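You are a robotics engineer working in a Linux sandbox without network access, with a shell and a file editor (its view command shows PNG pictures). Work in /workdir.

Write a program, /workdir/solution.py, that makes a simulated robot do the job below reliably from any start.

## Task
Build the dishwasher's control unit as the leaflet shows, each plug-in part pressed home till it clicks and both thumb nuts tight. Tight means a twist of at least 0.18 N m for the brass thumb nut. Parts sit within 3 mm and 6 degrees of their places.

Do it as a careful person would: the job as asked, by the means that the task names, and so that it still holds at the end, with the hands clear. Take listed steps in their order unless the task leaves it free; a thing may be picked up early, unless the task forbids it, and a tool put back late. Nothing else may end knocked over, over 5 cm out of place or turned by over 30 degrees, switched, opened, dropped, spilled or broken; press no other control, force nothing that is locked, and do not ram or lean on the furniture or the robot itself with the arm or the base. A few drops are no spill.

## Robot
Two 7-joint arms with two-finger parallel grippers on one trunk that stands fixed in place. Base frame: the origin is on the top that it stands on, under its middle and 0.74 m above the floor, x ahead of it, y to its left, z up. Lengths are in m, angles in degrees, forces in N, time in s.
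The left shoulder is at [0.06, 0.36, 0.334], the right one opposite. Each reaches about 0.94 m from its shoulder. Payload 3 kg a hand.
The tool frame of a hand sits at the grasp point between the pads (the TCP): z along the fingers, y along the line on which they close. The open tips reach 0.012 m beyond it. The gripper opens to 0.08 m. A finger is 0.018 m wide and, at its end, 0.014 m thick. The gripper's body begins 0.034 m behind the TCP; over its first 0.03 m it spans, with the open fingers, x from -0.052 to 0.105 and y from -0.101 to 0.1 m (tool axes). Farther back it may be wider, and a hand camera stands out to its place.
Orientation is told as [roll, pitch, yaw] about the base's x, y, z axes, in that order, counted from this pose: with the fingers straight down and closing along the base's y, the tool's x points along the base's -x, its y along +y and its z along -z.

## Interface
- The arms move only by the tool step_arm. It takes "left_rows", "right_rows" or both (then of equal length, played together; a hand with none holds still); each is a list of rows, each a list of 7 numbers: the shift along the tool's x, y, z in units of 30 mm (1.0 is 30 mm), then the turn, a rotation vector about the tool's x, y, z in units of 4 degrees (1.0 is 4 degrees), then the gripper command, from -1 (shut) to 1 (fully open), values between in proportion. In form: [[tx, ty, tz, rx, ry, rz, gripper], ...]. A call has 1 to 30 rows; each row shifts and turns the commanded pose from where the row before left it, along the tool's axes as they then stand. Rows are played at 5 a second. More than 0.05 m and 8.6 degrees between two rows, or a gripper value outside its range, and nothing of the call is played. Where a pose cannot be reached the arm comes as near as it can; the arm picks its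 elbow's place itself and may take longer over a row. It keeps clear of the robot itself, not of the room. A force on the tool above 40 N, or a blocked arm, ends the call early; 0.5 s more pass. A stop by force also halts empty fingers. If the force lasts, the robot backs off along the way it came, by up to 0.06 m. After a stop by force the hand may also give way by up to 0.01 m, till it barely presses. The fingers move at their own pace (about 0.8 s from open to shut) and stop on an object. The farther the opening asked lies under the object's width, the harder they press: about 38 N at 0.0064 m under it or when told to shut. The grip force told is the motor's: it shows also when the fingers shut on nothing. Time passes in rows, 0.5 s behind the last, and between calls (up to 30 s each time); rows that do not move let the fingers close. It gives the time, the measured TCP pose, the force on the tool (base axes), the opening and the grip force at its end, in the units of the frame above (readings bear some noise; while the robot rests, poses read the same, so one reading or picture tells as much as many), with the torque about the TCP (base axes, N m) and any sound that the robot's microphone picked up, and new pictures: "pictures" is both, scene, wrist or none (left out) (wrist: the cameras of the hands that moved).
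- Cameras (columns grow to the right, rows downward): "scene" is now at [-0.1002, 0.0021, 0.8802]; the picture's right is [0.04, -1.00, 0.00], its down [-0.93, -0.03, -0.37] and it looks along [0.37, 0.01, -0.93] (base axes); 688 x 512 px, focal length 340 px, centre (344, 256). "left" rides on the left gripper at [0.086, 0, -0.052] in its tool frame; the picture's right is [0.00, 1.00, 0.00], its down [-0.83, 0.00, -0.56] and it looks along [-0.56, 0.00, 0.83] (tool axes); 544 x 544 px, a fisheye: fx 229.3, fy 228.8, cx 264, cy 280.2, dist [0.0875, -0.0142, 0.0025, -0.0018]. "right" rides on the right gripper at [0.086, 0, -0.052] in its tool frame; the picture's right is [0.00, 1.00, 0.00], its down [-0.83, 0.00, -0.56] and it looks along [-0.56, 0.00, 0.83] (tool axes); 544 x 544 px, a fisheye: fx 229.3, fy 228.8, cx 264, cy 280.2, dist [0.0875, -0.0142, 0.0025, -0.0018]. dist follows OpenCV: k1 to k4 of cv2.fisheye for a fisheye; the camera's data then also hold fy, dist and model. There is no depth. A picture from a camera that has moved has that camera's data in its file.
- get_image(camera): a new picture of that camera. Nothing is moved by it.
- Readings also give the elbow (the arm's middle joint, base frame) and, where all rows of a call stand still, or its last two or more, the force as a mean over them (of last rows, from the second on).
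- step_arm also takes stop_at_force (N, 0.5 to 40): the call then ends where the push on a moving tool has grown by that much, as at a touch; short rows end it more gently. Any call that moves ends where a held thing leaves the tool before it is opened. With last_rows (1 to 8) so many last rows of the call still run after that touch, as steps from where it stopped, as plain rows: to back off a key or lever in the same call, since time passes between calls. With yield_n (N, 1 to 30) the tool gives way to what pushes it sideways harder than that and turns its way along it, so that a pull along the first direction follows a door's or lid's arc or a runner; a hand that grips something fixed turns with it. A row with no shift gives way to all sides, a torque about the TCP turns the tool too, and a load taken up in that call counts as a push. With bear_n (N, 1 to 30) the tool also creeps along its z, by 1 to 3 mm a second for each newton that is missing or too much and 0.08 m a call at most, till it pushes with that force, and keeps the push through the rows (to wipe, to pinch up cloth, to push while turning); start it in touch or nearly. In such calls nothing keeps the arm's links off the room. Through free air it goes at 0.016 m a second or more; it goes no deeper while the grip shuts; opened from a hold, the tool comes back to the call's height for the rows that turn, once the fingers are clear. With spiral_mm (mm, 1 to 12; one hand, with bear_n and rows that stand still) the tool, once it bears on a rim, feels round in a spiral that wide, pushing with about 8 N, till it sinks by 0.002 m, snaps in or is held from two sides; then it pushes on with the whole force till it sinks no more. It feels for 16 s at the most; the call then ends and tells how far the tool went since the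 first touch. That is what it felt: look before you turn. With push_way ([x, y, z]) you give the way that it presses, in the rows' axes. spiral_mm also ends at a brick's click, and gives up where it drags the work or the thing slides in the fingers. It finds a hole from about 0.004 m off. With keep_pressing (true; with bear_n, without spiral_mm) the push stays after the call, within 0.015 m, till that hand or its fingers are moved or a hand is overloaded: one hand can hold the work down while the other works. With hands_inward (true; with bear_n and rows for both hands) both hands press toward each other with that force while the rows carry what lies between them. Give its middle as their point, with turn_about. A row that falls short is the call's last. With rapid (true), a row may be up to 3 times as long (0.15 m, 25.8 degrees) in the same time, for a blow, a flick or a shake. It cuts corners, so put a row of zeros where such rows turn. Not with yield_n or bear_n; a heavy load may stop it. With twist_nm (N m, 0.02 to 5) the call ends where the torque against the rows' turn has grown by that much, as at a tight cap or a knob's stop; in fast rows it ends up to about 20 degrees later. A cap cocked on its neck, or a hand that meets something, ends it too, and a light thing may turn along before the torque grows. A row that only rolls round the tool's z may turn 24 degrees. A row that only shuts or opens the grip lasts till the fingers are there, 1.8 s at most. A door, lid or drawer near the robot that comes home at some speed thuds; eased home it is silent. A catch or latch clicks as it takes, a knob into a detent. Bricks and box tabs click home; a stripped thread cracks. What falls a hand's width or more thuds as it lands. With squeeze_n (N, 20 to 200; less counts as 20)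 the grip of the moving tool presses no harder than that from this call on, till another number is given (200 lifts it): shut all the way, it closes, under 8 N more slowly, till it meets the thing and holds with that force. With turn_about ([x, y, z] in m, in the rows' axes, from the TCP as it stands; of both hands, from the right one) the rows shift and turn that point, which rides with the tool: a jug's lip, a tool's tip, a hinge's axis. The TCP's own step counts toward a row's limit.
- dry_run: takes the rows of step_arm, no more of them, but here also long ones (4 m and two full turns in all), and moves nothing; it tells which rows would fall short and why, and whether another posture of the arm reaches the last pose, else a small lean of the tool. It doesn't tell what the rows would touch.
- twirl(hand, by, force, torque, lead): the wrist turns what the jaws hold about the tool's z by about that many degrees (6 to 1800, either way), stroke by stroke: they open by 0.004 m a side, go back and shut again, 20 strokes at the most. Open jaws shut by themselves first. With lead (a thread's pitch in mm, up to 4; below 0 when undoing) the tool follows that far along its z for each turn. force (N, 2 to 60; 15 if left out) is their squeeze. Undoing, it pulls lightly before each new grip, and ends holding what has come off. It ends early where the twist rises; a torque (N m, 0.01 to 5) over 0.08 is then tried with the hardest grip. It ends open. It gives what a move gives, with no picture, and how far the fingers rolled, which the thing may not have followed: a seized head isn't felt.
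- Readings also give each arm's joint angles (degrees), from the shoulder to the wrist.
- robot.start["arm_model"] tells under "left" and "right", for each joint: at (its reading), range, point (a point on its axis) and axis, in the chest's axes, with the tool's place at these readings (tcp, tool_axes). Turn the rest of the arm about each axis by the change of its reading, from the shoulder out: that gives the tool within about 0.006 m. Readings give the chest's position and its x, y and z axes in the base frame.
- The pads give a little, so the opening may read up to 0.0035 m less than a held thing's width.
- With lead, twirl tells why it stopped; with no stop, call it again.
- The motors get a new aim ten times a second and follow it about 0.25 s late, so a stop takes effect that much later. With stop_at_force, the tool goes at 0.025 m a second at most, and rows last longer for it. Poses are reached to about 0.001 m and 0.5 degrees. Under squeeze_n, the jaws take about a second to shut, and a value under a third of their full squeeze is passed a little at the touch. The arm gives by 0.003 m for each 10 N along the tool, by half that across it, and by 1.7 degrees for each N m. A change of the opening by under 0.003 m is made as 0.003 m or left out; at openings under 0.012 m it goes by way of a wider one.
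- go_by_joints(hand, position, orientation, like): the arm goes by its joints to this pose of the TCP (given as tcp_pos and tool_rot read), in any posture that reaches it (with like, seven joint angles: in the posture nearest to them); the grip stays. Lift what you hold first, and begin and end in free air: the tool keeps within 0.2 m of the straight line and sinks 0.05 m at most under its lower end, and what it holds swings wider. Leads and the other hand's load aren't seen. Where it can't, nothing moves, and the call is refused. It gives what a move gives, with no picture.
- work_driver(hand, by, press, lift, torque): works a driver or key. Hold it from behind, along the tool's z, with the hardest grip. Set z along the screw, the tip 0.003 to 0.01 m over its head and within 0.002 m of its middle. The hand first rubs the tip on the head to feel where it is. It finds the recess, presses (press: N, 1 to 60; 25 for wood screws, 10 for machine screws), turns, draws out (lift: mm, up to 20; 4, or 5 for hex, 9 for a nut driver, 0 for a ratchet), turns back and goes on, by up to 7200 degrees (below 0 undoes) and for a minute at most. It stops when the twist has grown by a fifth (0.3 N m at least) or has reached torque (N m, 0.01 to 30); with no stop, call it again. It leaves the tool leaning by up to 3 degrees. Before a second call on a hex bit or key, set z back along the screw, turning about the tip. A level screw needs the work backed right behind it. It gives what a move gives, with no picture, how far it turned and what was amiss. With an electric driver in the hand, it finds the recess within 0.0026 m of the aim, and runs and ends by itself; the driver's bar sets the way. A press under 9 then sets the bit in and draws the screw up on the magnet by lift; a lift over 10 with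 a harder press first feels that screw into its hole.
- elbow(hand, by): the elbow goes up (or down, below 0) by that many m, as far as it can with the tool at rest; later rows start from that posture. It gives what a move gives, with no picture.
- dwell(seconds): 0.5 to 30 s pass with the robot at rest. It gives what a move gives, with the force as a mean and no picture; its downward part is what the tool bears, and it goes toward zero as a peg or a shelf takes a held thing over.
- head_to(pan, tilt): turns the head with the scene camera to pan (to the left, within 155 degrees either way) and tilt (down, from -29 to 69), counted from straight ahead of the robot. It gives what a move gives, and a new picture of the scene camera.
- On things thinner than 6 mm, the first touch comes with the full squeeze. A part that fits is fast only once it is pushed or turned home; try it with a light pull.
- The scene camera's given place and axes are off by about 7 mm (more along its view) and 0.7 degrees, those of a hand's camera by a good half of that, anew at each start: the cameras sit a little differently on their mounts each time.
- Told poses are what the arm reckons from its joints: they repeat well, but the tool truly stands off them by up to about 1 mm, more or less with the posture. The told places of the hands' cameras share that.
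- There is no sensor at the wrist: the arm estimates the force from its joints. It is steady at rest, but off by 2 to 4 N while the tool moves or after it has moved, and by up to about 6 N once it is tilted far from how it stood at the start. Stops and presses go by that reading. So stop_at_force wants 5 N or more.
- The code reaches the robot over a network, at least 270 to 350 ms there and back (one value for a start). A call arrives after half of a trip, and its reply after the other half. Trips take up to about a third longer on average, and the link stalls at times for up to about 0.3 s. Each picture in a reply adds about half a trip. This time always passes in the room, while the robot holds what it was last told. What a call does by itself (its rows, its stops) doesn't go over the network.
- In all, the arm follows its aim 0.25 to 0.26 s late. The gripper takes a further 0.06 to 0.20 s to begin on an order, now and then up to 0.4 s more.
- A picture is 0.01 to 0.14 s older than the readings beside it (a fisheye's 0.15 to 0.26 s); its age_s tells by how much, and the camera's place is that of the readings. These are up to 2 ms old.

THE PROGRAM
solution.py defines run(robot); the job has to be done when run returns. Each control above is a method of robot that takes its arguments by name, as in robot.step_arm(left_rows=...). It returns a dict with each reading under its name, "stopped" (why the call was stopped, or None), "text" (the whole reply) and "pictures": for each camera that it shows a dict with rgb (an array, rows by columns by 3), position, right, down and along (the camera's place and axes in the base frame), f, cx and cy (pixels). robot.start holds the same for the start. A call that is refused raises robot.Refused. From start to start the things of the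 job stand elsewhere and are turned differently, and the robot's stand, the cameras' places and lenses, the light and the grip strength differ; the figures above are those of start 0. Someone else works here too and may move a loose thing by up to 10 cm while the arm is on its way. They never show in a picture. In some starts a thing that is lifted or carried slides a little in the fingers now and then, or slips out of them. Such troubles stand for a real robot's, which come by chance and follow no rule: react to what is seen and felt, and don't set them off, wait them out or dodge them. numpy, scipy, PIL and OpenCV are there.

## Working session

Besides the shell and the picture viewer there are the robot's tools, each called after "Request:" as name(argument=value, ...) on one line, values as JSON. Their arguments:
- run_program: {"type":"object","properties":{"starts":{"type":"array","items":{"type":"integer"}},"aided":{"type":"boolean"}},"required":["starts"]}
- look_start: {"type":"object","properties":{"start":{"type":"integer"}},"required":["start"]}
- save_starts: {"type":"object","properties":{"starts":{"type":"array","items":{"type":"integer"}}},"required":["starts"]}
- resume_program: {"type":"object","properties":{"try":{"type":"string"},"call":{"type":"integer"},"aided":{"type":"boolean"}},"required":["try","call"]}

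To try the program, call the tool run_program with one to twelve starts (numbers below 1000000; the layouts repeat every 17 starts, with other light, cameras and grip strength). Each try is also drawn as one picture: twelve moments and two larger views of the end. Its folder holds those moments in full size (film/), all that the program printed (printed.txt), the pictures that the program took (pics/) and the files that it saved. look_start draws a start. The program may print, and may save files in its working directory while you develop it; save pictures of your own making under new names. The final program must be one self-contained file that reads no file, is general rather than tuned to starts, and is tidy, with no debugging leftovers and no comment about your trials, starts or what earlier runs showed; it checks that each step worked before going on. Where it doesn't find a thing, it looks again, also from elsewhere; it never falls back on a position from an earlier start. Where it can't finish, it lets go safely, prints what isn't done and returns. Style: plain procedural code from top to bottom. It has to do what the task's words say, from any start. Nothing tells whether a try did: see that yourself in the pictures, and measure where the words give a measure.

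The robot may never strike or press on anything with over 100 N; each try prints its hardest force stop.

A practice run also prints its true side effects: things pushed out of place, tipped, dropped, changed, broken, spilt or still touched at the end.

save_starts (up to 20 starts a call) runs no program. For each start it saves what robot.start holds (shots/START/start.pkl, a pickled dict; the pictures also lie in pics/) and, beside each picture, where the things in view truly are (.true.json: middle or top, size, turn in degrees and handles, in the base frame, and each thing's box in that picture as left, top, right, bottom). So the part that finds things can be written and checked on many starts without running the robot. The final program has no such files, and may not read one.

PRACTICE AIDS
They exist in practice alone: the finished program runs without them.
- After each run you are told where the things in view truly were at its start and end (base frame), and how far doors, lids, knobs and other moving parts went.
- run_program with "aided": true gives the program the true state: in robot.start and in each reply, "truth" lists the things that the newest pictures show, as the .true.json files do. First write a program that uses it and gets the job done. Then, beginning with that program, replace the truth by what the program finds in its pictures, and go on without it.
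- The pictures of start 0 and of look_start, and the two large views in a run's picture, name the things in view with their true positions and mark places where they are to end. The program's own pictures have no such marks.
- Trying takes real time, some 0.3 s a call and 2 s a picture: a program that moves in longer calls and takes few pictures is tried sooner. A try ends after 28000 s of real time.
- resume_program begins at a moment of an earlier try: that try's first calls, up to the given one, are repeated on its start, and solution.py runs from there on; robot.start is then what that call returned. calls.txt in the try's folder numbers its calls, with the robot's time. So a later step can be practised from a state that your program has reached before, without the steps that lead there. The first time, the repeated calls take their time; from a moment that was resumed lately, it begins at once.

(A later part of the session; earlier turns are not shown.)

```bash
cd /workdir && cat src/10_geometry.py src/20_robot.py src/30_things.py
```

```text
"""Builds the dishwasher's control unit: plug-in parts, spacers, splash guard and thumb nuts.

The hand cameras find the things by fitting their outlines. Each part is moved with grasps that a
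collision model picks; parts that lie on a side are first stood up on the table.
Lengths are in m and angles in degrees. A pose is a place p and a rotation matrix R.
"""
import collections
import heapq
import itertools

import cv2
import numpy as np
from scipy.optimize import least_squares, linear_sum_assignment
from scipy.spatial.transform import Rotation

MM = 0.001
EYE = np.eye(3)
UP = np.array([0.0, 0.0, 1.0])
HANDS = ("left", "right")
OTHER = {"left": "right", "right": "left"}


# ---------------------------------------------------------------- geometry

def turn(axis, angle):
    """Rotation matrices about the x (0), y (1) or z (2) axis."""
    a = np.radians(np.asarray(angle, float))
    i, j = (axis + 1) % 3, (axis + 2) % 3
    m = np.zeros(a.shape + (3, 3))
    m[..., axis, axis] = 1
    m[..., i, i] = m[..., j, j] = np.cos(a)
    m[..., j, i], m[..., i, j] = np.sin(a), -np.sin(a)
    return m


def spin(vector):
    return Rotation.from_rotvec(vector, degrees=True).as_matrix()


def spin_of(R):
    return Rotation.from_matrix(R).as_rotvec(degrees=True)


def norm(v):
    return np.sqrt(np.einsum("...i,...i->...", v, v))


def apply(R, v):
    return (R @ np.asarray(v, float)[..., None])[..., 0]


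def heading(v):
    return np.degrees(np.arctan2(v[1], v[0]))


def lattice(*axes):
    return np.stack(np.meshgrid(*axes, indexing="ij"), -1).reshape(-1, len(axes))


def solid(centre, half=(0, 0, 0), radius=0.0, R=EYE):
    """A box with rounded surroundings, given in mm, as one row of 16 numbers."""
    return np.r_[np.multiply(centre, MM), np.multiply(half, MM), np.ravel(R), radius * MM]


def axes_of(solids):
    return solids[..., 6:15].reshape(solids.shape[:-1] + (3, 3))


def placed(solids, p, R):
    """The solids carried to one pose or to many."""
    p, R = np.asarray(p)[..., None, :], np.asarray(R)[..., None, :, :]
    centres = p + apply(R, solids[:, :3])
    out = np.array(np.broadcast_to(solids, centres.shape[:-1] + (16,)))
    out[..., :3] = centres
    out[..., 6:15] = (R @ axes_of(solids)).reshape(R.shape[:-3] + (len(solids), 9))
    return out


def lowest(solids):
    return (solids[..., 2] - (abs(axes_of(solids)[..., 2, :]) * solids[..., 3:6]).sum(-1) - solids[..., 15]).min(-1)


def in_frames(points, solids):
    """Each point in the frame of each solid: points by solids by 3."""
    A = axes_of(solids)
    local = points @ A.transpose(1, 0, 2).reshape(3, -1)
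    return local.reshape(len(points), len(solids), 3) - np.einsum("ni,nij->nj", solids[:, :3], A)


def distances(points, solids):
    """Distance from each point to each solid."""
    return norm(np.maximum(abs(in_frames(points, solids)) - solids[:, 3:6], 0)) - solids[:, 15]


def separation(a, b):
    """The widest gap along any separating axis of boxes that are paired row by row."""
    C = axes_of(a).transpose(0, 2, 1) @ axes_of(b)
    t = np.einsum("ni,nij->nj", b[:, :3] - a[:, :3], axes_of(a))
    ha, hb, D = a[:, 3:6], b[:, 3:6], abs(C)
    u, v = [1, 2, 0], [2, 0, 1]
    faces_a = abs(t) - ha - apply(D, hb)
    faces_b = abs(np.einsum("ni,nij->nj", t, C)) - hb - np.einsum("ni,nij->nj", ha, D)
    edges = (abs(t[:, v, None] * C[:, u] - t[:, u, None] * C[:, v]) - ha[:, u, None] * D[:, v]
             - ha[:, v, None] * D[:, u] - hb[:, None, u] * D[:, :, v] - hb[:, None, v] * D[:, :, u] - 1e-5)
    edges /= np.sqrt(np.maximum(1 - C * C, 1e-6))
    return np.maximum(np.maximum(faces_a, faces_b).max(1), edges.max((1, 2))) - a[:, 15] - b[:, 15]


def clearance(movers, fixed):
    """The least gap between each set of moving solids and the fixed ones; exact only when small."""
    a = movers.reshape(-1, 16)
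    size = norm(a[:, 3:6])
    gaps = distances(a[:, :3], fixed) - (size + a[:, 15])[:, None]
    i, j = np.nonzero((gaps < 0.03) & (size > 0)[:, None])
    if len(i):
        b = fixed[j]
        local = np.einsum("ni,nij->nj", b[:, :3] - a[i, :3], axes_of(a[i]))
        from_b = norm(np.maximum(abs(local) - a[i, 3:6], 0)) - norm(b[:, 3:6]) - a[i, 15] - b[:, 15]
        gaps[i, j] = np.maximum(gaps[i, j], np.maximum(from_b, separation(a[i], b)))
    return gaps.min(1, initial=1.0).reshape(movers.shape[:-1]).min(-1)


def hidden(eye, points, solids):
    """Which points lie behind or in one of the solids, seen from the eye."""
    start = in_frames(eye[None], solids)
    way = in_frames(points, solids) - start
    way[abs(way) < 1e-9] = 1e-9
    half = solids[:, 3:6] + 0.85 * solids[:, 15:]
    t0, t1 = (-half - start) / way, (half - start) / way
    enter, leave = np.minimum(t0, t1).max(2), np.maximum(t0, t1).min(2)
    return ((enter < leave) & (enter > 0) & (enter < 1)).any(1)


# ---------------------------------------------------------------- the robot's shape and kinematics

SHOULDER = {"left": np.array([0.06, 0.36, 0.334]), "right": np.array([0.06, -0.36, 0.334])}
SIGN = {"left": np.array([-1.0, 1, -1, 1, -1, 1, -1]), "right": np.ones(7)}
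LOW = np.array([-164.0, -90, -164, 6, -164, -25, -209])
HIGH = np.array([164.0, 90, 164, 173, 164, 141, 119])
UPPER_ARM = np.array([0.0825, 0, 0.316])
FOREARM = np.array([-0.0825, 0, 0.384])
WRIST = np.array([-0.088, 0, 0.207])
DOWNWARD = np.diag([-1.0, 1.0, -1.0])
CAMERA_AT = np.array([0.0865, 0, -0.052])
CAMERA_DIP = 55.7
FULL_OPENING = 0.08

# Balls round the right arm's links, by the joint that carries them; the left arm is its mirror image.
LINKS = {
    0: [solid((0, -72, 0), radius=62), solid((0, -35, -70), radius=58)],
    1: [solid((0, 72, 0), radius=62), solid((0, 30, 70), radius=60), solid((0, 0, 150), radius=62)],
    2: [solid((-75, 5, -85), radius=62), solid((0, 58, 0), radius=60)],
    3: [solid((0, -58, 0), radius=60), solid((-70, -5, 75), radius=62)],
    4: [solid((0, 0, -235), radius=60), solid((0, 50, -165), radius=46), solid((0, 82, -90), radius=42),
        solid((0, 78, 0), radius=58)],
    5: [solid((0, 8, 0), radius=56), solid((-88, 0, -22), radius=58), solid((-88, 0, 35), radius=50)],
    6: [solid((0, 0, -125), radius=50), solid((-42, -42, -125), radius=32)],
}
MIRROR = {"left": np.r_[1, -1, np.ones(14)], "right": np.ones(16)}
PALM = np.array([
    solid((0, 0, -55), (18, 100, 20), 2.5), solid((0, 0, -85), (22, 97, 17), 2.5),
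    solid((0, 0, -97), (31, 31, 9), 2), solid((-36, 0, -62), (16, 18, 16), 2),
    solid((93, 0, -64), (12, 15, 12), 2.5, turn(1, 34)), solid((56, 0, -81), (30, 5, 4), 2, turn(1, -22))])
STAND = np.array(
    [solid((0, 0, 26), (43, 17, 24), 2, turn(2, yaw)) for yaw in (0, 45, 90, 135)]
    + [solid((0, 0, 65), (26, 26, 15), 6), solid((-14, 0, 93), (89, 25, 5), 3), solid((-78, 0, 106), (12, 12, 4), 14),
       solid((-82, 0, 500), (13, 13, 400), 8, turn(1, -11.5))]
    + [part for y in (360, -360) for part in (
        [solid((-5, y, 45), (70, 72, 30), 20), solid((60, y, 20), radius=76), solid((60, y, 75), radius=74)]
        + [solid((60, y, z), radius=63) for z in (135, 185, 235)])])
TABLE = np.array([solid((0, 0, -500), (3000, 3000, 500))])
FENCE = np.array([solid((x, 0, 0), (500, 3000, 3000)) for x in (-900, 1400)]
                 + [solid((0, y, 0), (3000, 500, 3000)) for y in (-1500, 1500)])


def tool(yaw, tilt=0.0):
    """The tool pointing down, turned by yaw; a positive tilt raises its camera side."""
    return turn(2, yaw) @ turn(1, tilt) @ DOWNWARD


def fingers(opening):
    """The fingers' solids in the tool frame."""
    y = opening / MM / 2
    return np.array([part for s in (-1, 1) for part in (
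        solid((0, s * (y + 7.3), 3), (8.8, 7.3, 9), 0.3),
        solid((0, s * (y + 17), -12), (9, 3, 10), 0.5, turn(0, s * 33)),
        solid((0, s * (y + 17), -28), (10, 9, 8), 0.5))])


def frames(hand, joints):
    """Place and rotation of each link; the last is the tool's pose."""
    q = np.asarray(joints, float) * SIGN[hand]
    R = [turn(2, q[..., 0])]
    for i in range(1, 7):
        R.append(R[-1] @ turn(1 if i % 2 else 2, q[..., i]))
    shoulder = np.broadcast_to(SHOULDER[hand], q.shape[:-1] + (3,))
    elbow = shoulder + R[2] @ UPPER_ARM
    wrist = elbow + R[3] @ FOREARM
    return list(zip((shoulder, shoulder, elbow, elbow, wrist, wrist, wrist + R[5] @ WRIST), R))


def arm_solids(hand, joints, first=0):
    poses = frames(hand, joints)
    return np.concatenate([placed(LINKS[i] * MIRROR[hand], *poses[i]) for i in range(first, 7)], -2)


def folding(hand, joints):
    """The gap between the arm's wrist and its own shoulder."""
    balls = arm_solids(hand, joints)
    wrist, shoulder = balls[..., 9:, None, :], balls[..., None, :5, :]
    return (norm(wrist[..., :3] - shoulder[..., :3]) - wrist[..., 15] - shoulder[..., 15]).min((-2, -1))


def postures(hand, p, R):
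    """All joint angles that give this tool pose, in small steps of the last joint."""
    q7 = np.tile(np.arange(LOW[6] + 5, HIGH[6] - 4, 2.0) * SIGN[hand][6], 4)
    wrist_side, shoulder_side = np.repeat([[1, -1, 1, -1], [1, 1, -1, -1]], len(q7) // 4, 1)
    R6 = R @ turn(2, -q7)
    v = SHOULDER[hand] - p + R6 @ WRIST
    c = (norm(v) ** 2 - UPPER_ARM @ UPPER_ARM - FOREARM @ FOREARM) / (2 * norm(UPPER_ARM) * norm(FOREARM))
    q4 = np.degrees(np.arccos(np.clip(c, -1, 1))) + heading(UPPER_ARM[::-2]) - heading(FOREARM[::-2])
    v4, v6 = -(turn(1, -q4) @ UPPER_ARM + FOREARM), np.einsum("nji,nj->ni", R6, v)
    k = v4[:, 2] / np.hypot(v6[:, 0], v6[:, 2])
    q6 = np.degrees(np.arctan2(-v6[:, 0], v6[:, 2]) + wrist_side * np.arccos(np.clip(k, -1, 1)))
    q5 = heading(v4.T) - heading(apply(turn(1, q6), v6).T)
    R3 = R6 @ turn(1, -q6) @ turn(2, -q5) @ turn(1, -q4)
    q1 = heading(shoulder_side * R3[:, :, 2].T)
    q2 = shoulder_side * np.degrees(np.arccos(np.clip(R3[:, 2, 2], -1, 1)))
    q3 = heading(shoulder_side * np.array([-R3[:, 2, 0], R3[:, 2, 1]]))
    middle = (LOW + HIGH) / 2
    q = (np.stack([q1, q2, q3, q4, q5, q6, q7], 1) * SIGN[hand] - middle + 180) % 360 - 180 + middle
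    return q[(abs(c) < 1) & (abs(k) < 1) & ((q > LOW + 4) & (q < HIGH - 4)).all(1) & (q[:, 3] > 42)]


def strain(q):
    """How awkward postures are: near a joint's limit, twisted or stretched."""
    room = np.minimum(q - LOW, HIGH - q) / [1, 1, 1, 0.6, 1, 1, 1]
    return ((np.maximum(25 - room, 0) ** 2).sum(-1) / 80 + (q[..., 2] / 70) ** 2 + (q[..., 4] / 80) ** 2
            + (q[..., 0] / 130) ** 2 + (np.maximum(75 - q[..., 3], 0) / 20) ** 2)


# ---------------------------------------------------------------- the things of the job

# What tells a part's top: the colour at the places "on" against that at "off" (mm to either side of its
# middle, "proud" of its face), weighed so that it comes to about 1 for the top and 0 for a plain face.
DISC = dict(on=(4, 5), off=(9.3,), proud=0, gain=(0.3, 0.3, 0.3), base=0)
LID = dict(on=(0, 4), off=(22, 26), proud=0, gain=(0.05, 2.05, -1.95), base=1.1)
LABEL = dict(on=(0, 2, 3.5), off=(10, 13), proud=0, gain=(1.2, 1.2, 1.2), base=0)
WHITE_PRINT = dict(on=(3, 4, 5), off=(9.5, 10.5), proud=0, gain=(0.7, 0.7, 0.7), base=0)
DARK_PRINT = dict(on=(3.5, 4.5, 5.5), off=(0, 10), proud=0, gain=(-7, 0, 0), base=0)
THIN_NUMBER = dict(on=(0.6, 1.8, 9.8), off=(5.5, 6.5), proud=0, gain=(-4, -4, 0), base=0)
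BOLD_NUMBER = dict(on=(0.6, 1.8), off=(5.5, 6.5), proud=0, gain=(-5, 0, 0), base=0)
LOOP = dict(on=(0, 2, 4), off=(13, 15), proud=6.5, gain=(2.5, -2.5, 0), base=0)

# size: the body in mm, with z along the way it is plugged in; seats: where it goes on the board, in mm;
# tint: red less green, blue less green and brightness against the table, as logarithms.
KINDS = {
    "buzzer": dict(size=(22, 22, 20), round=True, seats=[(36, 52)], mark=DISC, tint=(0.04, 0.02, -0.4)),
    "capacitor": dict(size=(28, 28, 43.6), round=True, seats=[(-18, 52)], mark=LID, tint=(0.29, 0.76, -0.45)),
    "program module": dict(size=(15.6, 42, 32), round=False, seats=[(88, 50)], mark=LABEL, tint=(0, 0.06, 0.3)),
    "small relay": dict(size=(19.6, 27.4, 26), round=False, seats=[(-76, 0), (-28, 0), (20, 0)], mark=WHITE_PRINT,
                        tint=(0.02, 0.05, -1.2)),
    "heater relay": dict(size=(28, 32, 30), round=False, seats=[(78, 0)], mark=DARK_PRINT, tint=(0.66, -0.68, -0.1)),
    "yellow fuse": dict(size=(12.6, 27.6, 24.4), round=False, seats=[(-36, -50)], mark=THIN_NUMBER,
                        tint=(0.15, -0.97, 0.3)),
    "red fuse": dict(size=(12.6, 27.6, 24.4), round=False, seats=[(-80, -50)], mark=BOLD_NUMBER,
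                     tint=(1.4, -0.09, -0.5)),
    "blue jumper": dict(size=(14.8, 22.8, 21.8), round=False, seats=[(74, -50)], mark=LOOP, tint=(-0.47, 0.7, -0.3)),
    "white jumper": dict(size=(14.8, 22.8, 21.8), round=False, seats=[(26, -50)], mark=LOOP, tint=(0.06, 0, 0.6)),
    "spacer": dict(size=(17.6, 17.6, 52), round=True, seats=[(-127, 0), (127, 0)], mark=None, tint=(0.02, 0, 0.35)),
    "guard": dict(size=(51, 12, 21), round=False, seats=[(0, 0)], mark=None, tint=(0, 0.05, -1.1)),
    "thumb nut": dict(size=(25.6, 25.6, 12.6), round=True, seats=[(-127, 0), (127, 0)], mark=None,
                      tint=(0.35, -0.68, -0.6)),
}
BOARD_TOP = 12 * MM
RIM_TOP = 20 * MM
STUD_TOP = 84 * MM
PLATE = np.array([280, 80, 3]) * MM
LEVELS = {"guard": 67 * MM, "thumb nut": 67 * MM}
BOARD = np.array([
    solid((0, 0, 5), (142, 85, 5), 1), solid((0, 0, 10), (115, 80, 9.5)),
    solid((-82, 52, 31), (24, 10, 20), 1), solid((-82, 52, 30.5), (10.5, 17, 9.5), 4.5),
    solid((-127, 0, 42), (0.01, 0.01, 39), 3.5), solid((127, 0, 42), (0.01, 0.01, 39), 3.5)])
LEAFLET_SLOPE = 60.0
LEAFLET_SIZE = np.array([303, 422]) * MM
LEAFLET = np.array([
    solid((78, 0, 132), (152, 211, 3), 6, turn(1, -LEAFLET_SLOPE)), solid((135, 0, 55), (55, 200, 55), 6),
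    solid((100, 0, 0), (98, 210, 4), 3)])
BENCH_AIR = np.array([solid((500, 0, 130), (340, 700, 140))])

world = {}


def size_of(kind):
    return np.array(KINDS[kind]["size"]) * MM


def extent(kind, R):
    """How far the body of a part that is turned in this way extends along each axis."""
    size = size_of(kind)
    return size[0] * norm(R[:, :2]) + size[2] * abs(R[:, 2]) if KINDS[kind]["round"] else abs(R) @ size


def shape_of(kind, margin=1.0):
    """A thing's solids about the middle of its body; the guard's body is its handle."""
    half = np.array(KINDS[kind]["size"]) / 2
    shape = [solid((0, 0, 0), half, margin)]
    if KINDS[kind]["round"]:
        shape = [solid((0, 0, 0), half * [1, 0.38, 1], margin, turn(2, yaw)) for yaw in (0, 45, 90, 135)]
    if KINDS[kind]["mark"] is LOOP:
        shape.append(solid((0, 0, half[2] + 4), (1.5, 8, 4), margin))
    if kind == "guard":
        shape.append(solid((0, 0, -half[2] - PLATE[2] / MM / 2), PLATE / MM / 2, margin))
    return np.array(shape)


def flat_pose(spot):
    """The pose of something that stands on the table at (x, y, yaw)."""
    return np.array([spot[0], spot[1], 0.0]), turn(2, spot[2])


def on_board(points):
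    p, R = flat_pose(world["board"])
    return p + np.asarray(points, float) @ R.T


def furnishings():
    """The solids of the board and the leaflet; while they are unknown, all the room they may take."""
    if world["leaflet"] is None:
        return BENCH_AIR
    return np.r_[placed(LEAFLET, *flat_pose(world["leaflet"])), placed(BOARD, *flat_pose(world["board"]))]


def seat_pose(kind, seat):
    """Where the middle of a fitted part belongs, and the board's rotation."""
    level = LEVELS.get(kind, BOARD_TOP) + size_of(kind)[2] / 2
    return on_board([seat[0] * MM, seat[1] * MM, level]), turn(2, world["board"][2])


def screens():
    """The large fixed things that may hide something from a camera."""
    return STAND if world["leaflet"] is None else np.r_[STAND, furnishings()[:2]]


def part_solids(skip=None):
    shapes = [placed(shape_of(part["kind"], part["margin"]), part["p"], part["R"]) for part in world["parts"]
              if part is not skip and part["state"] in ("loose", "astray", "fitted")]
    return np.concatenate(shapes + [np.zeros((0, 16))])
```

```bash
cd /workdir && cat src/40_motion.py src/50_pictures.py
```

```text
# ---------------------------------------------------------------- moving

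PARKED = np.array([-55.0, -15, 0, 125, 0, 70, -55])
CREEP_STEP = 0.0012


class Dropped(Exception):
    """The part that a hand carried has slipped out of its fingers."""


def command(control, **arguments):
    """Calls one of the robot's controls and keeps its readings."""
    reply = getattr(world["robot"], control)(**arguments)
    world["told"].update({name: value for name, value in reply.items() if name != "pictures"})
    return reply


def check_load(hand):
    if world["load"][hand] and (opening(hand) < 0.007 or "left the tool" in str(world["told"]["stopped"])):
        raise Dropped


def joints(hand):
    return np.array(world["told"][hand + "_joint angles"])


def tcp(hand):
    told = world["told"]
    R = Rotation.from_euler("xyz", told[hand + "_tool_rot"], degrees=True).as_matrix() @ DOWNWARD
    return np.array(told[hand + "_tcp_pos"]), R


def opening(hand):
    return world["told"][hand + "_grip_width"]


def loads():
    """The solids of what the hands hold."""
    held = [placed(placed(shape_of(load[0]), *load[1:]), *tcp(hand)) for hand, load in world["load"].items() if load]
    return np.concatenate(held + [TABLE[:0]])


def opaque_parts():
    """The solids of the parts, but for the guard's clear plate."""
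    solids = np.r_[part_solids(), loads()]
    return solids[solids[:, 3] < 0.1]


def hand_solids(width, load=None):
    """The hand in the tool frame, with the part that it holds as (kind, p, R)."""
    shape = np.r_[PALM, fingers(width)]
    return shape if load is None else np.r_[shape, placed(shape_of(load[0]), load[1], load[2])]


def whole_arm(hand, q):
    return np.r_[arm_solids(hand, q), placed(hand_solids(FULL_OPENING), *frames(hand, q)[6])]


def surroundings(hand, skip=None, other=None):
    """All that this arm must keep clear of, with the other arm parked unless its joints are given."""
    arm = whole_arm(OTHER[hand], PARKED if other is None else other)
    arm[:, 15] += 0.028
    shoulder = solid(SHOULDER[hand] / MM, radius=105)
    return np.r_[TABLE, FENCE, STAND, arm, [shoulder], furnishings(), part_solids(skip)]


def stance(hand, p, R, fixed, near=None, within=28):
    """The best posture for a tool pose and its cost, or None; with near, the one next to that."""
    q = postures(hand, p, R)
    if near is None:
        q = q[np.argsort(strain(q))[:24]]
    else:
        q = q[abs(q - near).max(1) < within]
        q = q[np.argsort(norm(q - near))[:3]]
    if not len(q):
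        return None
    gap = np.minimum(clearance(arm_solids(hand, q, 2), fixed), folding(hand, q) - 0.018)
    cost = strain(q) + np.maximum(0.03 - gap, 0) * 80 + 1000 * (gap < 0.004)
    return (q[cost.argmin()], cost.min()) if cost.min() < 1000 else None


def swing_is_free(hand, qa, qb, shape, fixed):
    """Whether the arm can go straight from one posture to another by its joints.

    It has to stay above anything unknown on the table, and away from what is known, as far as its ends allow."""
    q = np.linspace(qa, qb, 4 + int(abs(qb - qa).max() / 2.5))
    p, R = frames(hand, q)[6]
    line = np.linspace(p[0], p[-1], len(q))
    if norm(p - line).max() > 0.17 or p[:, 2].min() < min(p[0, 2], p[-1, 2]) - 0.035:
        return False
    movers = np.concatenate([arm_solids(hand, q, 2), placed(shape, p, R)], 1)

    def is_kept(gap, usual):
        wanted = np.minimum(gap[0] + 0.1 * norm(p - p[0]), gap[-1] + 0.1 * norm(p - p[-1])) - 0.002
        return bool((gap >= np.minimum(wanted, usual)).all())

    return (is_kept(lowest(movers), 0.058) and is_kept(folding(hand, q), 0.018)
            and is_kept(clearance(movers, fixed[1:]), 0.018))


def waypoints(hand, start, goal, fixed):
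    """Postures by way of which the arm can mostly get from start to goal."""
    stops = []
    for q in (start, goal):
        p, R = frames(hand, q)[6]
        for shift in (0.05 * UP, 0.14 * UP, -0.1 * R[:, 2], 0.3 * UP):
            found = stance(hand, p + shift, R, fixed, q, 90)
            stops += [found[0]] if found else []
        easy = np.array([np.clip(q[0], -40, 60), -10, 0, 115, 0, 75, np.clip(q[6], -180, 90)])
        stops += [easy, (q + easy) / 2, (q + easy) / 2 + [0, -10, 0, -20, 0, 0, 0], q + [0, 0, 0, -25, 0, 0, 0]]
    middle = (start + goal) / 2
    stops += [middle, middle + [0, -15, 0, -10, 0, 0, 0], middle + [0, -30, 0, -20, 0, 0, 0]]
    return np.array(stops + [[q1, -10, 0, 115, 0, 75, middle[6]] for q1 in (-30, 10, 45)])


def detours(hand, start, goal, is_roomy, is_open):
    """The postures of a winding way from start to goal, found by growing random trees from both; maybe none."""
    random, trees = np.random.default_rng(1), ([[start]], [[goal]])
    places = [[frames(hand, q)[6][0]] for q in (start, goal)]
    ceiling = max(places[0][0][2], places[1][0][2]) + 0.25
    for i in range(1600):
        tree, other = trees[i % 2], trees[1 - i % 2]
        target = places[random.integers(2)][0] + random.normal(size=3) * [0.2, 0.2, 0.08] + 0.08 * UP
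        chain = tree[norm(places[i % 2] - target).argmin()]
        p, R = frames(hand, chain[-1])[6]
        p = p + (target - p) * min(1, random.uniform(0.03, 0.12) / norm(target - p))
        near = chain[-1] + np.clip(other[0][0] - chain[-1], -10, 10) + random.normal(size=7) * 8
        q = postures(hand, p, spin(random.normal(size=3) * [8, 8, 20]) @ R if i % 3 else frames(hand, near)[6][1])
        if not len(q) or p[2] > ceiling:
            continue
        q = q[norm(q - near).argmin()]
        if is_roomy(q) and is_open(chain[-1], q):
            tree.append(chain + [q])
            places[i % 2].append(p)
            nearest = min(other, key=lambda chain: norm(chain[-1] - q))
            if is_open(q, nearest[-1]):
                return np.array(tree[-1][1:] + nearest[1:])
    return np.zeros((0, 7))


def chain_through(nodes, is_open):
    """The quickest chain of open swings from the first node to the second, or None."""
    reached, queue = set(), [(0.0, 0.0, [0])]
    for _ in range(3000):
        while queue and queue[0][2][-1] in reached:
            heapq.heappop(queue)
        if not queue:
            break
        _, spent, chain = heapq.heappop(queue)
        last = chain[-1]
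        if last and not is_open(nodes[chain[-2]], nodes[last]):
            continue
        if last == 1:
            return nodes[chain]
        reached.add(last)
        for i in set(range(len(nodes))) - reached:
            total = spent + 50 + abs(nodes[i] - nodes[last]).max()
            heapq.heappush(queue, (total + 1.3 * abs(nodes[i] - nodes[1]).max() + 50 * (i != 1), total, chain + [i]))
    return None


def route(hand, start, goal, shape, fixed, refused=()):
    """The postures after the start on a free way to the goal, or None."""
    def is_open(qa, qb):
        tried = any(abs(np.r_[qa - a, qb - b]).max() < 4 or abs(np.r_[qa - b, qb - a]).max() < 4 for a, b in refused)
        return not tried and swing_is_free(hand, qa, qb, shape, fixed)

    def room(q):
        movers = np.concatenate([arm_solids(hand, q, 2), placed(shape, *frames(hand, q)[6])], -2)
        return np.minimum(np.minimum(clearance(movers, fixed), lowest(movers) - 0.04), folding(hand, q) - 0.018)

    if is_open(start, goal):
        return [goal]
    ends = np.array([start, goal])
    stops = np.clip(waypoints(hand, start, goal, fixed), LOW + 5, HIGH - 5)
    stops = stops[room(stops) > 0.012]
    if frames(hand, goal)[6][0][2] < frames(hand, start)[6][0][2]:
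        ends = ends[::-1]
    chain = chain_through(np.r_[ends, stops], is_open)
    if chain is None:
        least, most = np.clip(room(ends).min() - 0.001, 0.004, 0.012), max(5, strain(ends).max() + 1)
        winding = detours(hand, start, goal, lambda q: strain(q) < most and room(q) > least, is_open)
        chain = chain_through(np.r_[ends, winding, stops], is_open) if len(winding) else None
    return None if chain is None else list(chain if (chain[0] == start).all() else chain[::-1])[1:]


def swing(hand, goal):
    """Takes the arm to a posture through free air. Tells whether it got there."""
    refused = []
    for _ in range(5):
        chain = route(hand, joints(hand), goal, hand_solids(opening(hand), world["load"][hand]),
                      surroundings(hand, other=joints(OTHER[hand])), refused)
        if chain is None:
            return False
        for q in chain:
            p, R = frames(hand, q)[6]
            angles = Rotation.from_matrix(R @ DOWNWARD).as_euler("xyz", degrees=True)
            before = joints(hand)
            try:
                command("go_by_joints", hand=hand, position=p.tolist(), orientation=angles.tolist(), like=q.tolist())
            except world["robot"].Refused:
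                refused.append((before, q))
                break
            arrived = norm(tcp(hand)[0] - p) < 0.004
            world["aim"][hand] = world["in_air"][hand] = (p, R) if arrived else tcp(hand)
            check_load(hand)
            if not arrived:
                refused.append((joints(hand), q))
                break
        else:
            return True
    return False


def park(hand):
    return abs(joints(hand) - PARKED).max() < 12 or swing(hand, PARKED)


def travel(hand, goal):
    """Parks the other arm and takes this one to a posture."""
    world["active"] = hand
    park(OTHER[hand])
    return swing(hand, goal)


def glide(hand, p=None, R=None, width=None, step=0.025, creep=0.0, rests=0, **options):
    """Moves the tool along a straight line, over the last stretch of length creep very slowly.

    The fingers are told to go to that width. Gives the reply."""
    p0, R0 = world["aim"][hand]
    p, R = p0 if p is None else p, R0 if R is None else R
    if width is not None:
        world["grip"][hand] = float(np.clip(2 * width / FULL_OPENING - 1, -1, 1))
    twist, length = spin_of(R0.T @ R), norm(p - p0) + 1e-9
    slow = np.linspace(max(1 - creep / length, 0), 1, 1 + int(np.ceil(min(creep, length) / CREEP_STEP)))
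    n = int(np.clip(np.ceil(slow[0] * max(length / step, norm(twist) / 6)), 1, 31 - rests - len(slow)))
    shares = np.r_[np.linspace(0, slow[0], n + 1), slow[1:], np.ones(rests)]
    rows = [[*((R0 @ spin(twist * done)).T @ (p - p0) * more / 0.03), *(twist * more / 4), world["grip"][hand]]
            for done, more in zip(shares, np.diff(shares))]
    reply = command("step_arm", **{hand + "_rows": np.array(rows, float).tolist()}, **options)
    arrived = not reply["stopped"] and "bear_n" not in options and norm(tcp(hand)[0] - p) < 0.003
    world["aim"][hand] = (p, R) if arrived else tcp(hand)
    check_load(hand)
    return reply


def viewpoint(target, distances_, dips, yaws, hands=HANDS, liking=None):
    """A hand and posture from which a camera sees the target well, or None."""
    options = []
    for hand in hands:
        fixed = surroundings(hand)
        views = lattice(distances_, dips, yaws)
        R = tool(views[:, 2], views[:, 1] - CAMERA_DIP)
        eyes = target - views[:, :1] * apply(turn(2, views[:, 2]) @ turn(1, views[:, 1]), [1, 0, 0])
        p = eyes - R @ CAMERA_AT
        shape = hand_solids(FULL_OPENING, world["load"][hand])
        free = clearance(placed(shape, p, R), fixed) > 0.015
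        cost = (views[:, 0] - distances_[0]) * 30 + abs(views[:, 1] - dips[0]) / 12
        cost = cost + (0 if liking is None else liking(eyes)) + (hand != world["active"])
        bound = np.inf
        for i in np.flatnonzero(free)[np.argsort(cost[free])]:
            if cost[i] > bound:
                break
            found = stance(hand, p[i], R[i], fixed)
            if found and not hidden(eyes[i], target[None] + 0.012 * UP, screens())[0]:
                total = cost[i] + found[1] / 2 + abs(found[0] - joints(hand)).max() / 90
                options.append((total, len(options), hand, found[0]))
                bound = min(bound, total - 0.5)
    return [option[2:] for option in sorted(options)]


# ---------------------------------------------------------------- pictures

LENS_RADIUS = 262
MASK_STEP = 4


def take_picture(hand):
    """A picture of a hand's camera, with the robot's shape at that moment."""
    shot = world["robot"].get_image(camera=hand)["pictures"][hand]
    return picture_from(shot, hand, {side: joints(side) for side in HANDS}, opening(hand))


def picture_from(shot, hand, postures_, width):
    u, _, vt = np.linalg.svd(np.array([shot["right"], shot["down"], shot["along"]]).T)
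    arms = np.r_[arm_solids(hand, postures_[hand])[:-5], whole_arm(OTHER[hand], postures_[OTHER[hand]])]
    own = placed(np.r_[PALM[:2], fingers(width)], *frames(hand, postures_[hand])[6])
    light = np.log(cv2.GaussianBlur(np.asarray(shot["rgb"], np.float32), (0, 0), 0.6) + 8)
    return dict(hand=hand, joints=postures_[hand], robot=np.r_[arms, own], light=light,
                place=np.array(shot["position"]), axes=u @ vt, focus=np.array([shot["f"], shot["fy"]]),
                centre=np.array([shot["cx"], shot["cy"]]), lens=np.r_[shot["dist"][::-1], 1.0])


def camera(picture, mount=None):
    """The camera's place and axes, corrected for how it sits on its mount (mm and degrees)."""
    mount = world["mount"][picture["hand"]] if mount is None else mount
    return picture["place"] + picture["axes"] @ mount[:3] * MM, picture["axes"] @ spin(mount[3:])


def project(picture, points, mount=None):
    eye, axes = camera(picture, mount)
    v = (points - eye) @ axes
    r = np.hypot(v[..., 0], v[..., 1]) + 1e-12
    angle = np.minimum(np.arctan2(r, v[..., 2]), 1.6)
    scale = angle * np.polyval(picture["lens"], angle * angle) / r
    return picture["centre"] + picture["focus"] * v[..., :2] * scale[..., None]


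def sample(image, pixels):
    """The image's values at pixels given in an array of any shape."""
    flat = pixels.reshape(-1, 2).astype(np.float32)
    rows = np.resize(flat, (len(flat) // 512 + 1, 512, 2))
    values = cv2.remap(image, rows, None, cv2.INTER_LINEAR).reshape((-1,) + image.shape[2:])
    return values[:len(flat)].reshape(pixels.shape[:-1] + image.shape[2:])


def open_view(picture):
    """An image that is 1 where neither the robot nor the leaflet hides the table."""
    if picture.get("screens") != len(screens()):
        height, width = picture["light"].shape[:2]
        pixels = lattice(np.arange(1.5, height, MASK_STEP), np.arange(1.5, width, MASK_STEP))[:, ::-1]
        v = (pixels - picture["centre"]) / picture["focus"]
        angles = np.linspace(0, 1.6, 200)
        angle = np.interp(norm(v), angles * np.polyval(picture["lens"], angles * angles), angles)
        eye, axes = camera(picture)
        rays = np.c_[v * (np.sin(angle) / norm(v))[:, None], np.cos(angle)] @ axes.T
        ends = eye + rays * ((eye[2] - 0.005) / np.maximum(-rays[:, 2], 0.1))[:, None]
        free = ~hidden(eye, ends, np.r_[picture["robot"], screens()])
        free &= norm(pixels - np.array([width, height]) / 2) < LENS_RADIUS
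        free = cv2.erode(free.reshape(height // MASK_STEP, -1).astype(np.float32), np.ones((3, 3)))
        picture.update(open=cv2.resize(free, (width, height)), screens=len(screens()))
    return picture["open"]


def sees(picture, points):
    return sample(open_view(picture), project(picture, points)) > 0.5


def blur(image, sigma):
    return cv2.GaussianBlur(image, (0, 0), sigma)


def weighted_median(values, weights):
    """Along the first axis."""
    order = values.argsort(0)
    total = np.take_along_axis(np.broadcast_to(weights, values.shape), order, 0).cumsum(0)
    middle = (total < total[-1] / 2).sum(0, keepdims=True)
    return np.take_along_axis(values, np.take_along_axis(order, middle, 0), 0)[0]


def best_of(score, start, steps, rounds):
    """Climbs from start to the best nearby values, in steps that shrink."""
    offsets = lattice(*[[0, -1, 1] if step else [0] for step in steps]) * steps
    best, shrunk = np.array(start, float), 0
    for _ in range(4 * rounds):
        scores = score(best + offsets / 2 ** shrunk)
        best = best + offsets[scores.argmax()] / 2 ** shrunk
        shrunk += scores.argmax() == 0
        if shrunk == rounds:
            break
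    return best, scores.max()


def spread(spots, points):
    """Points of a thing's own frame in the base frame, for each of its spots (x, y, yaw)."""
    return points @ turn(2, spots[:, 2]).transpose(0, 2, 1) + (spots * [1, 1, 0])[:, None]
```

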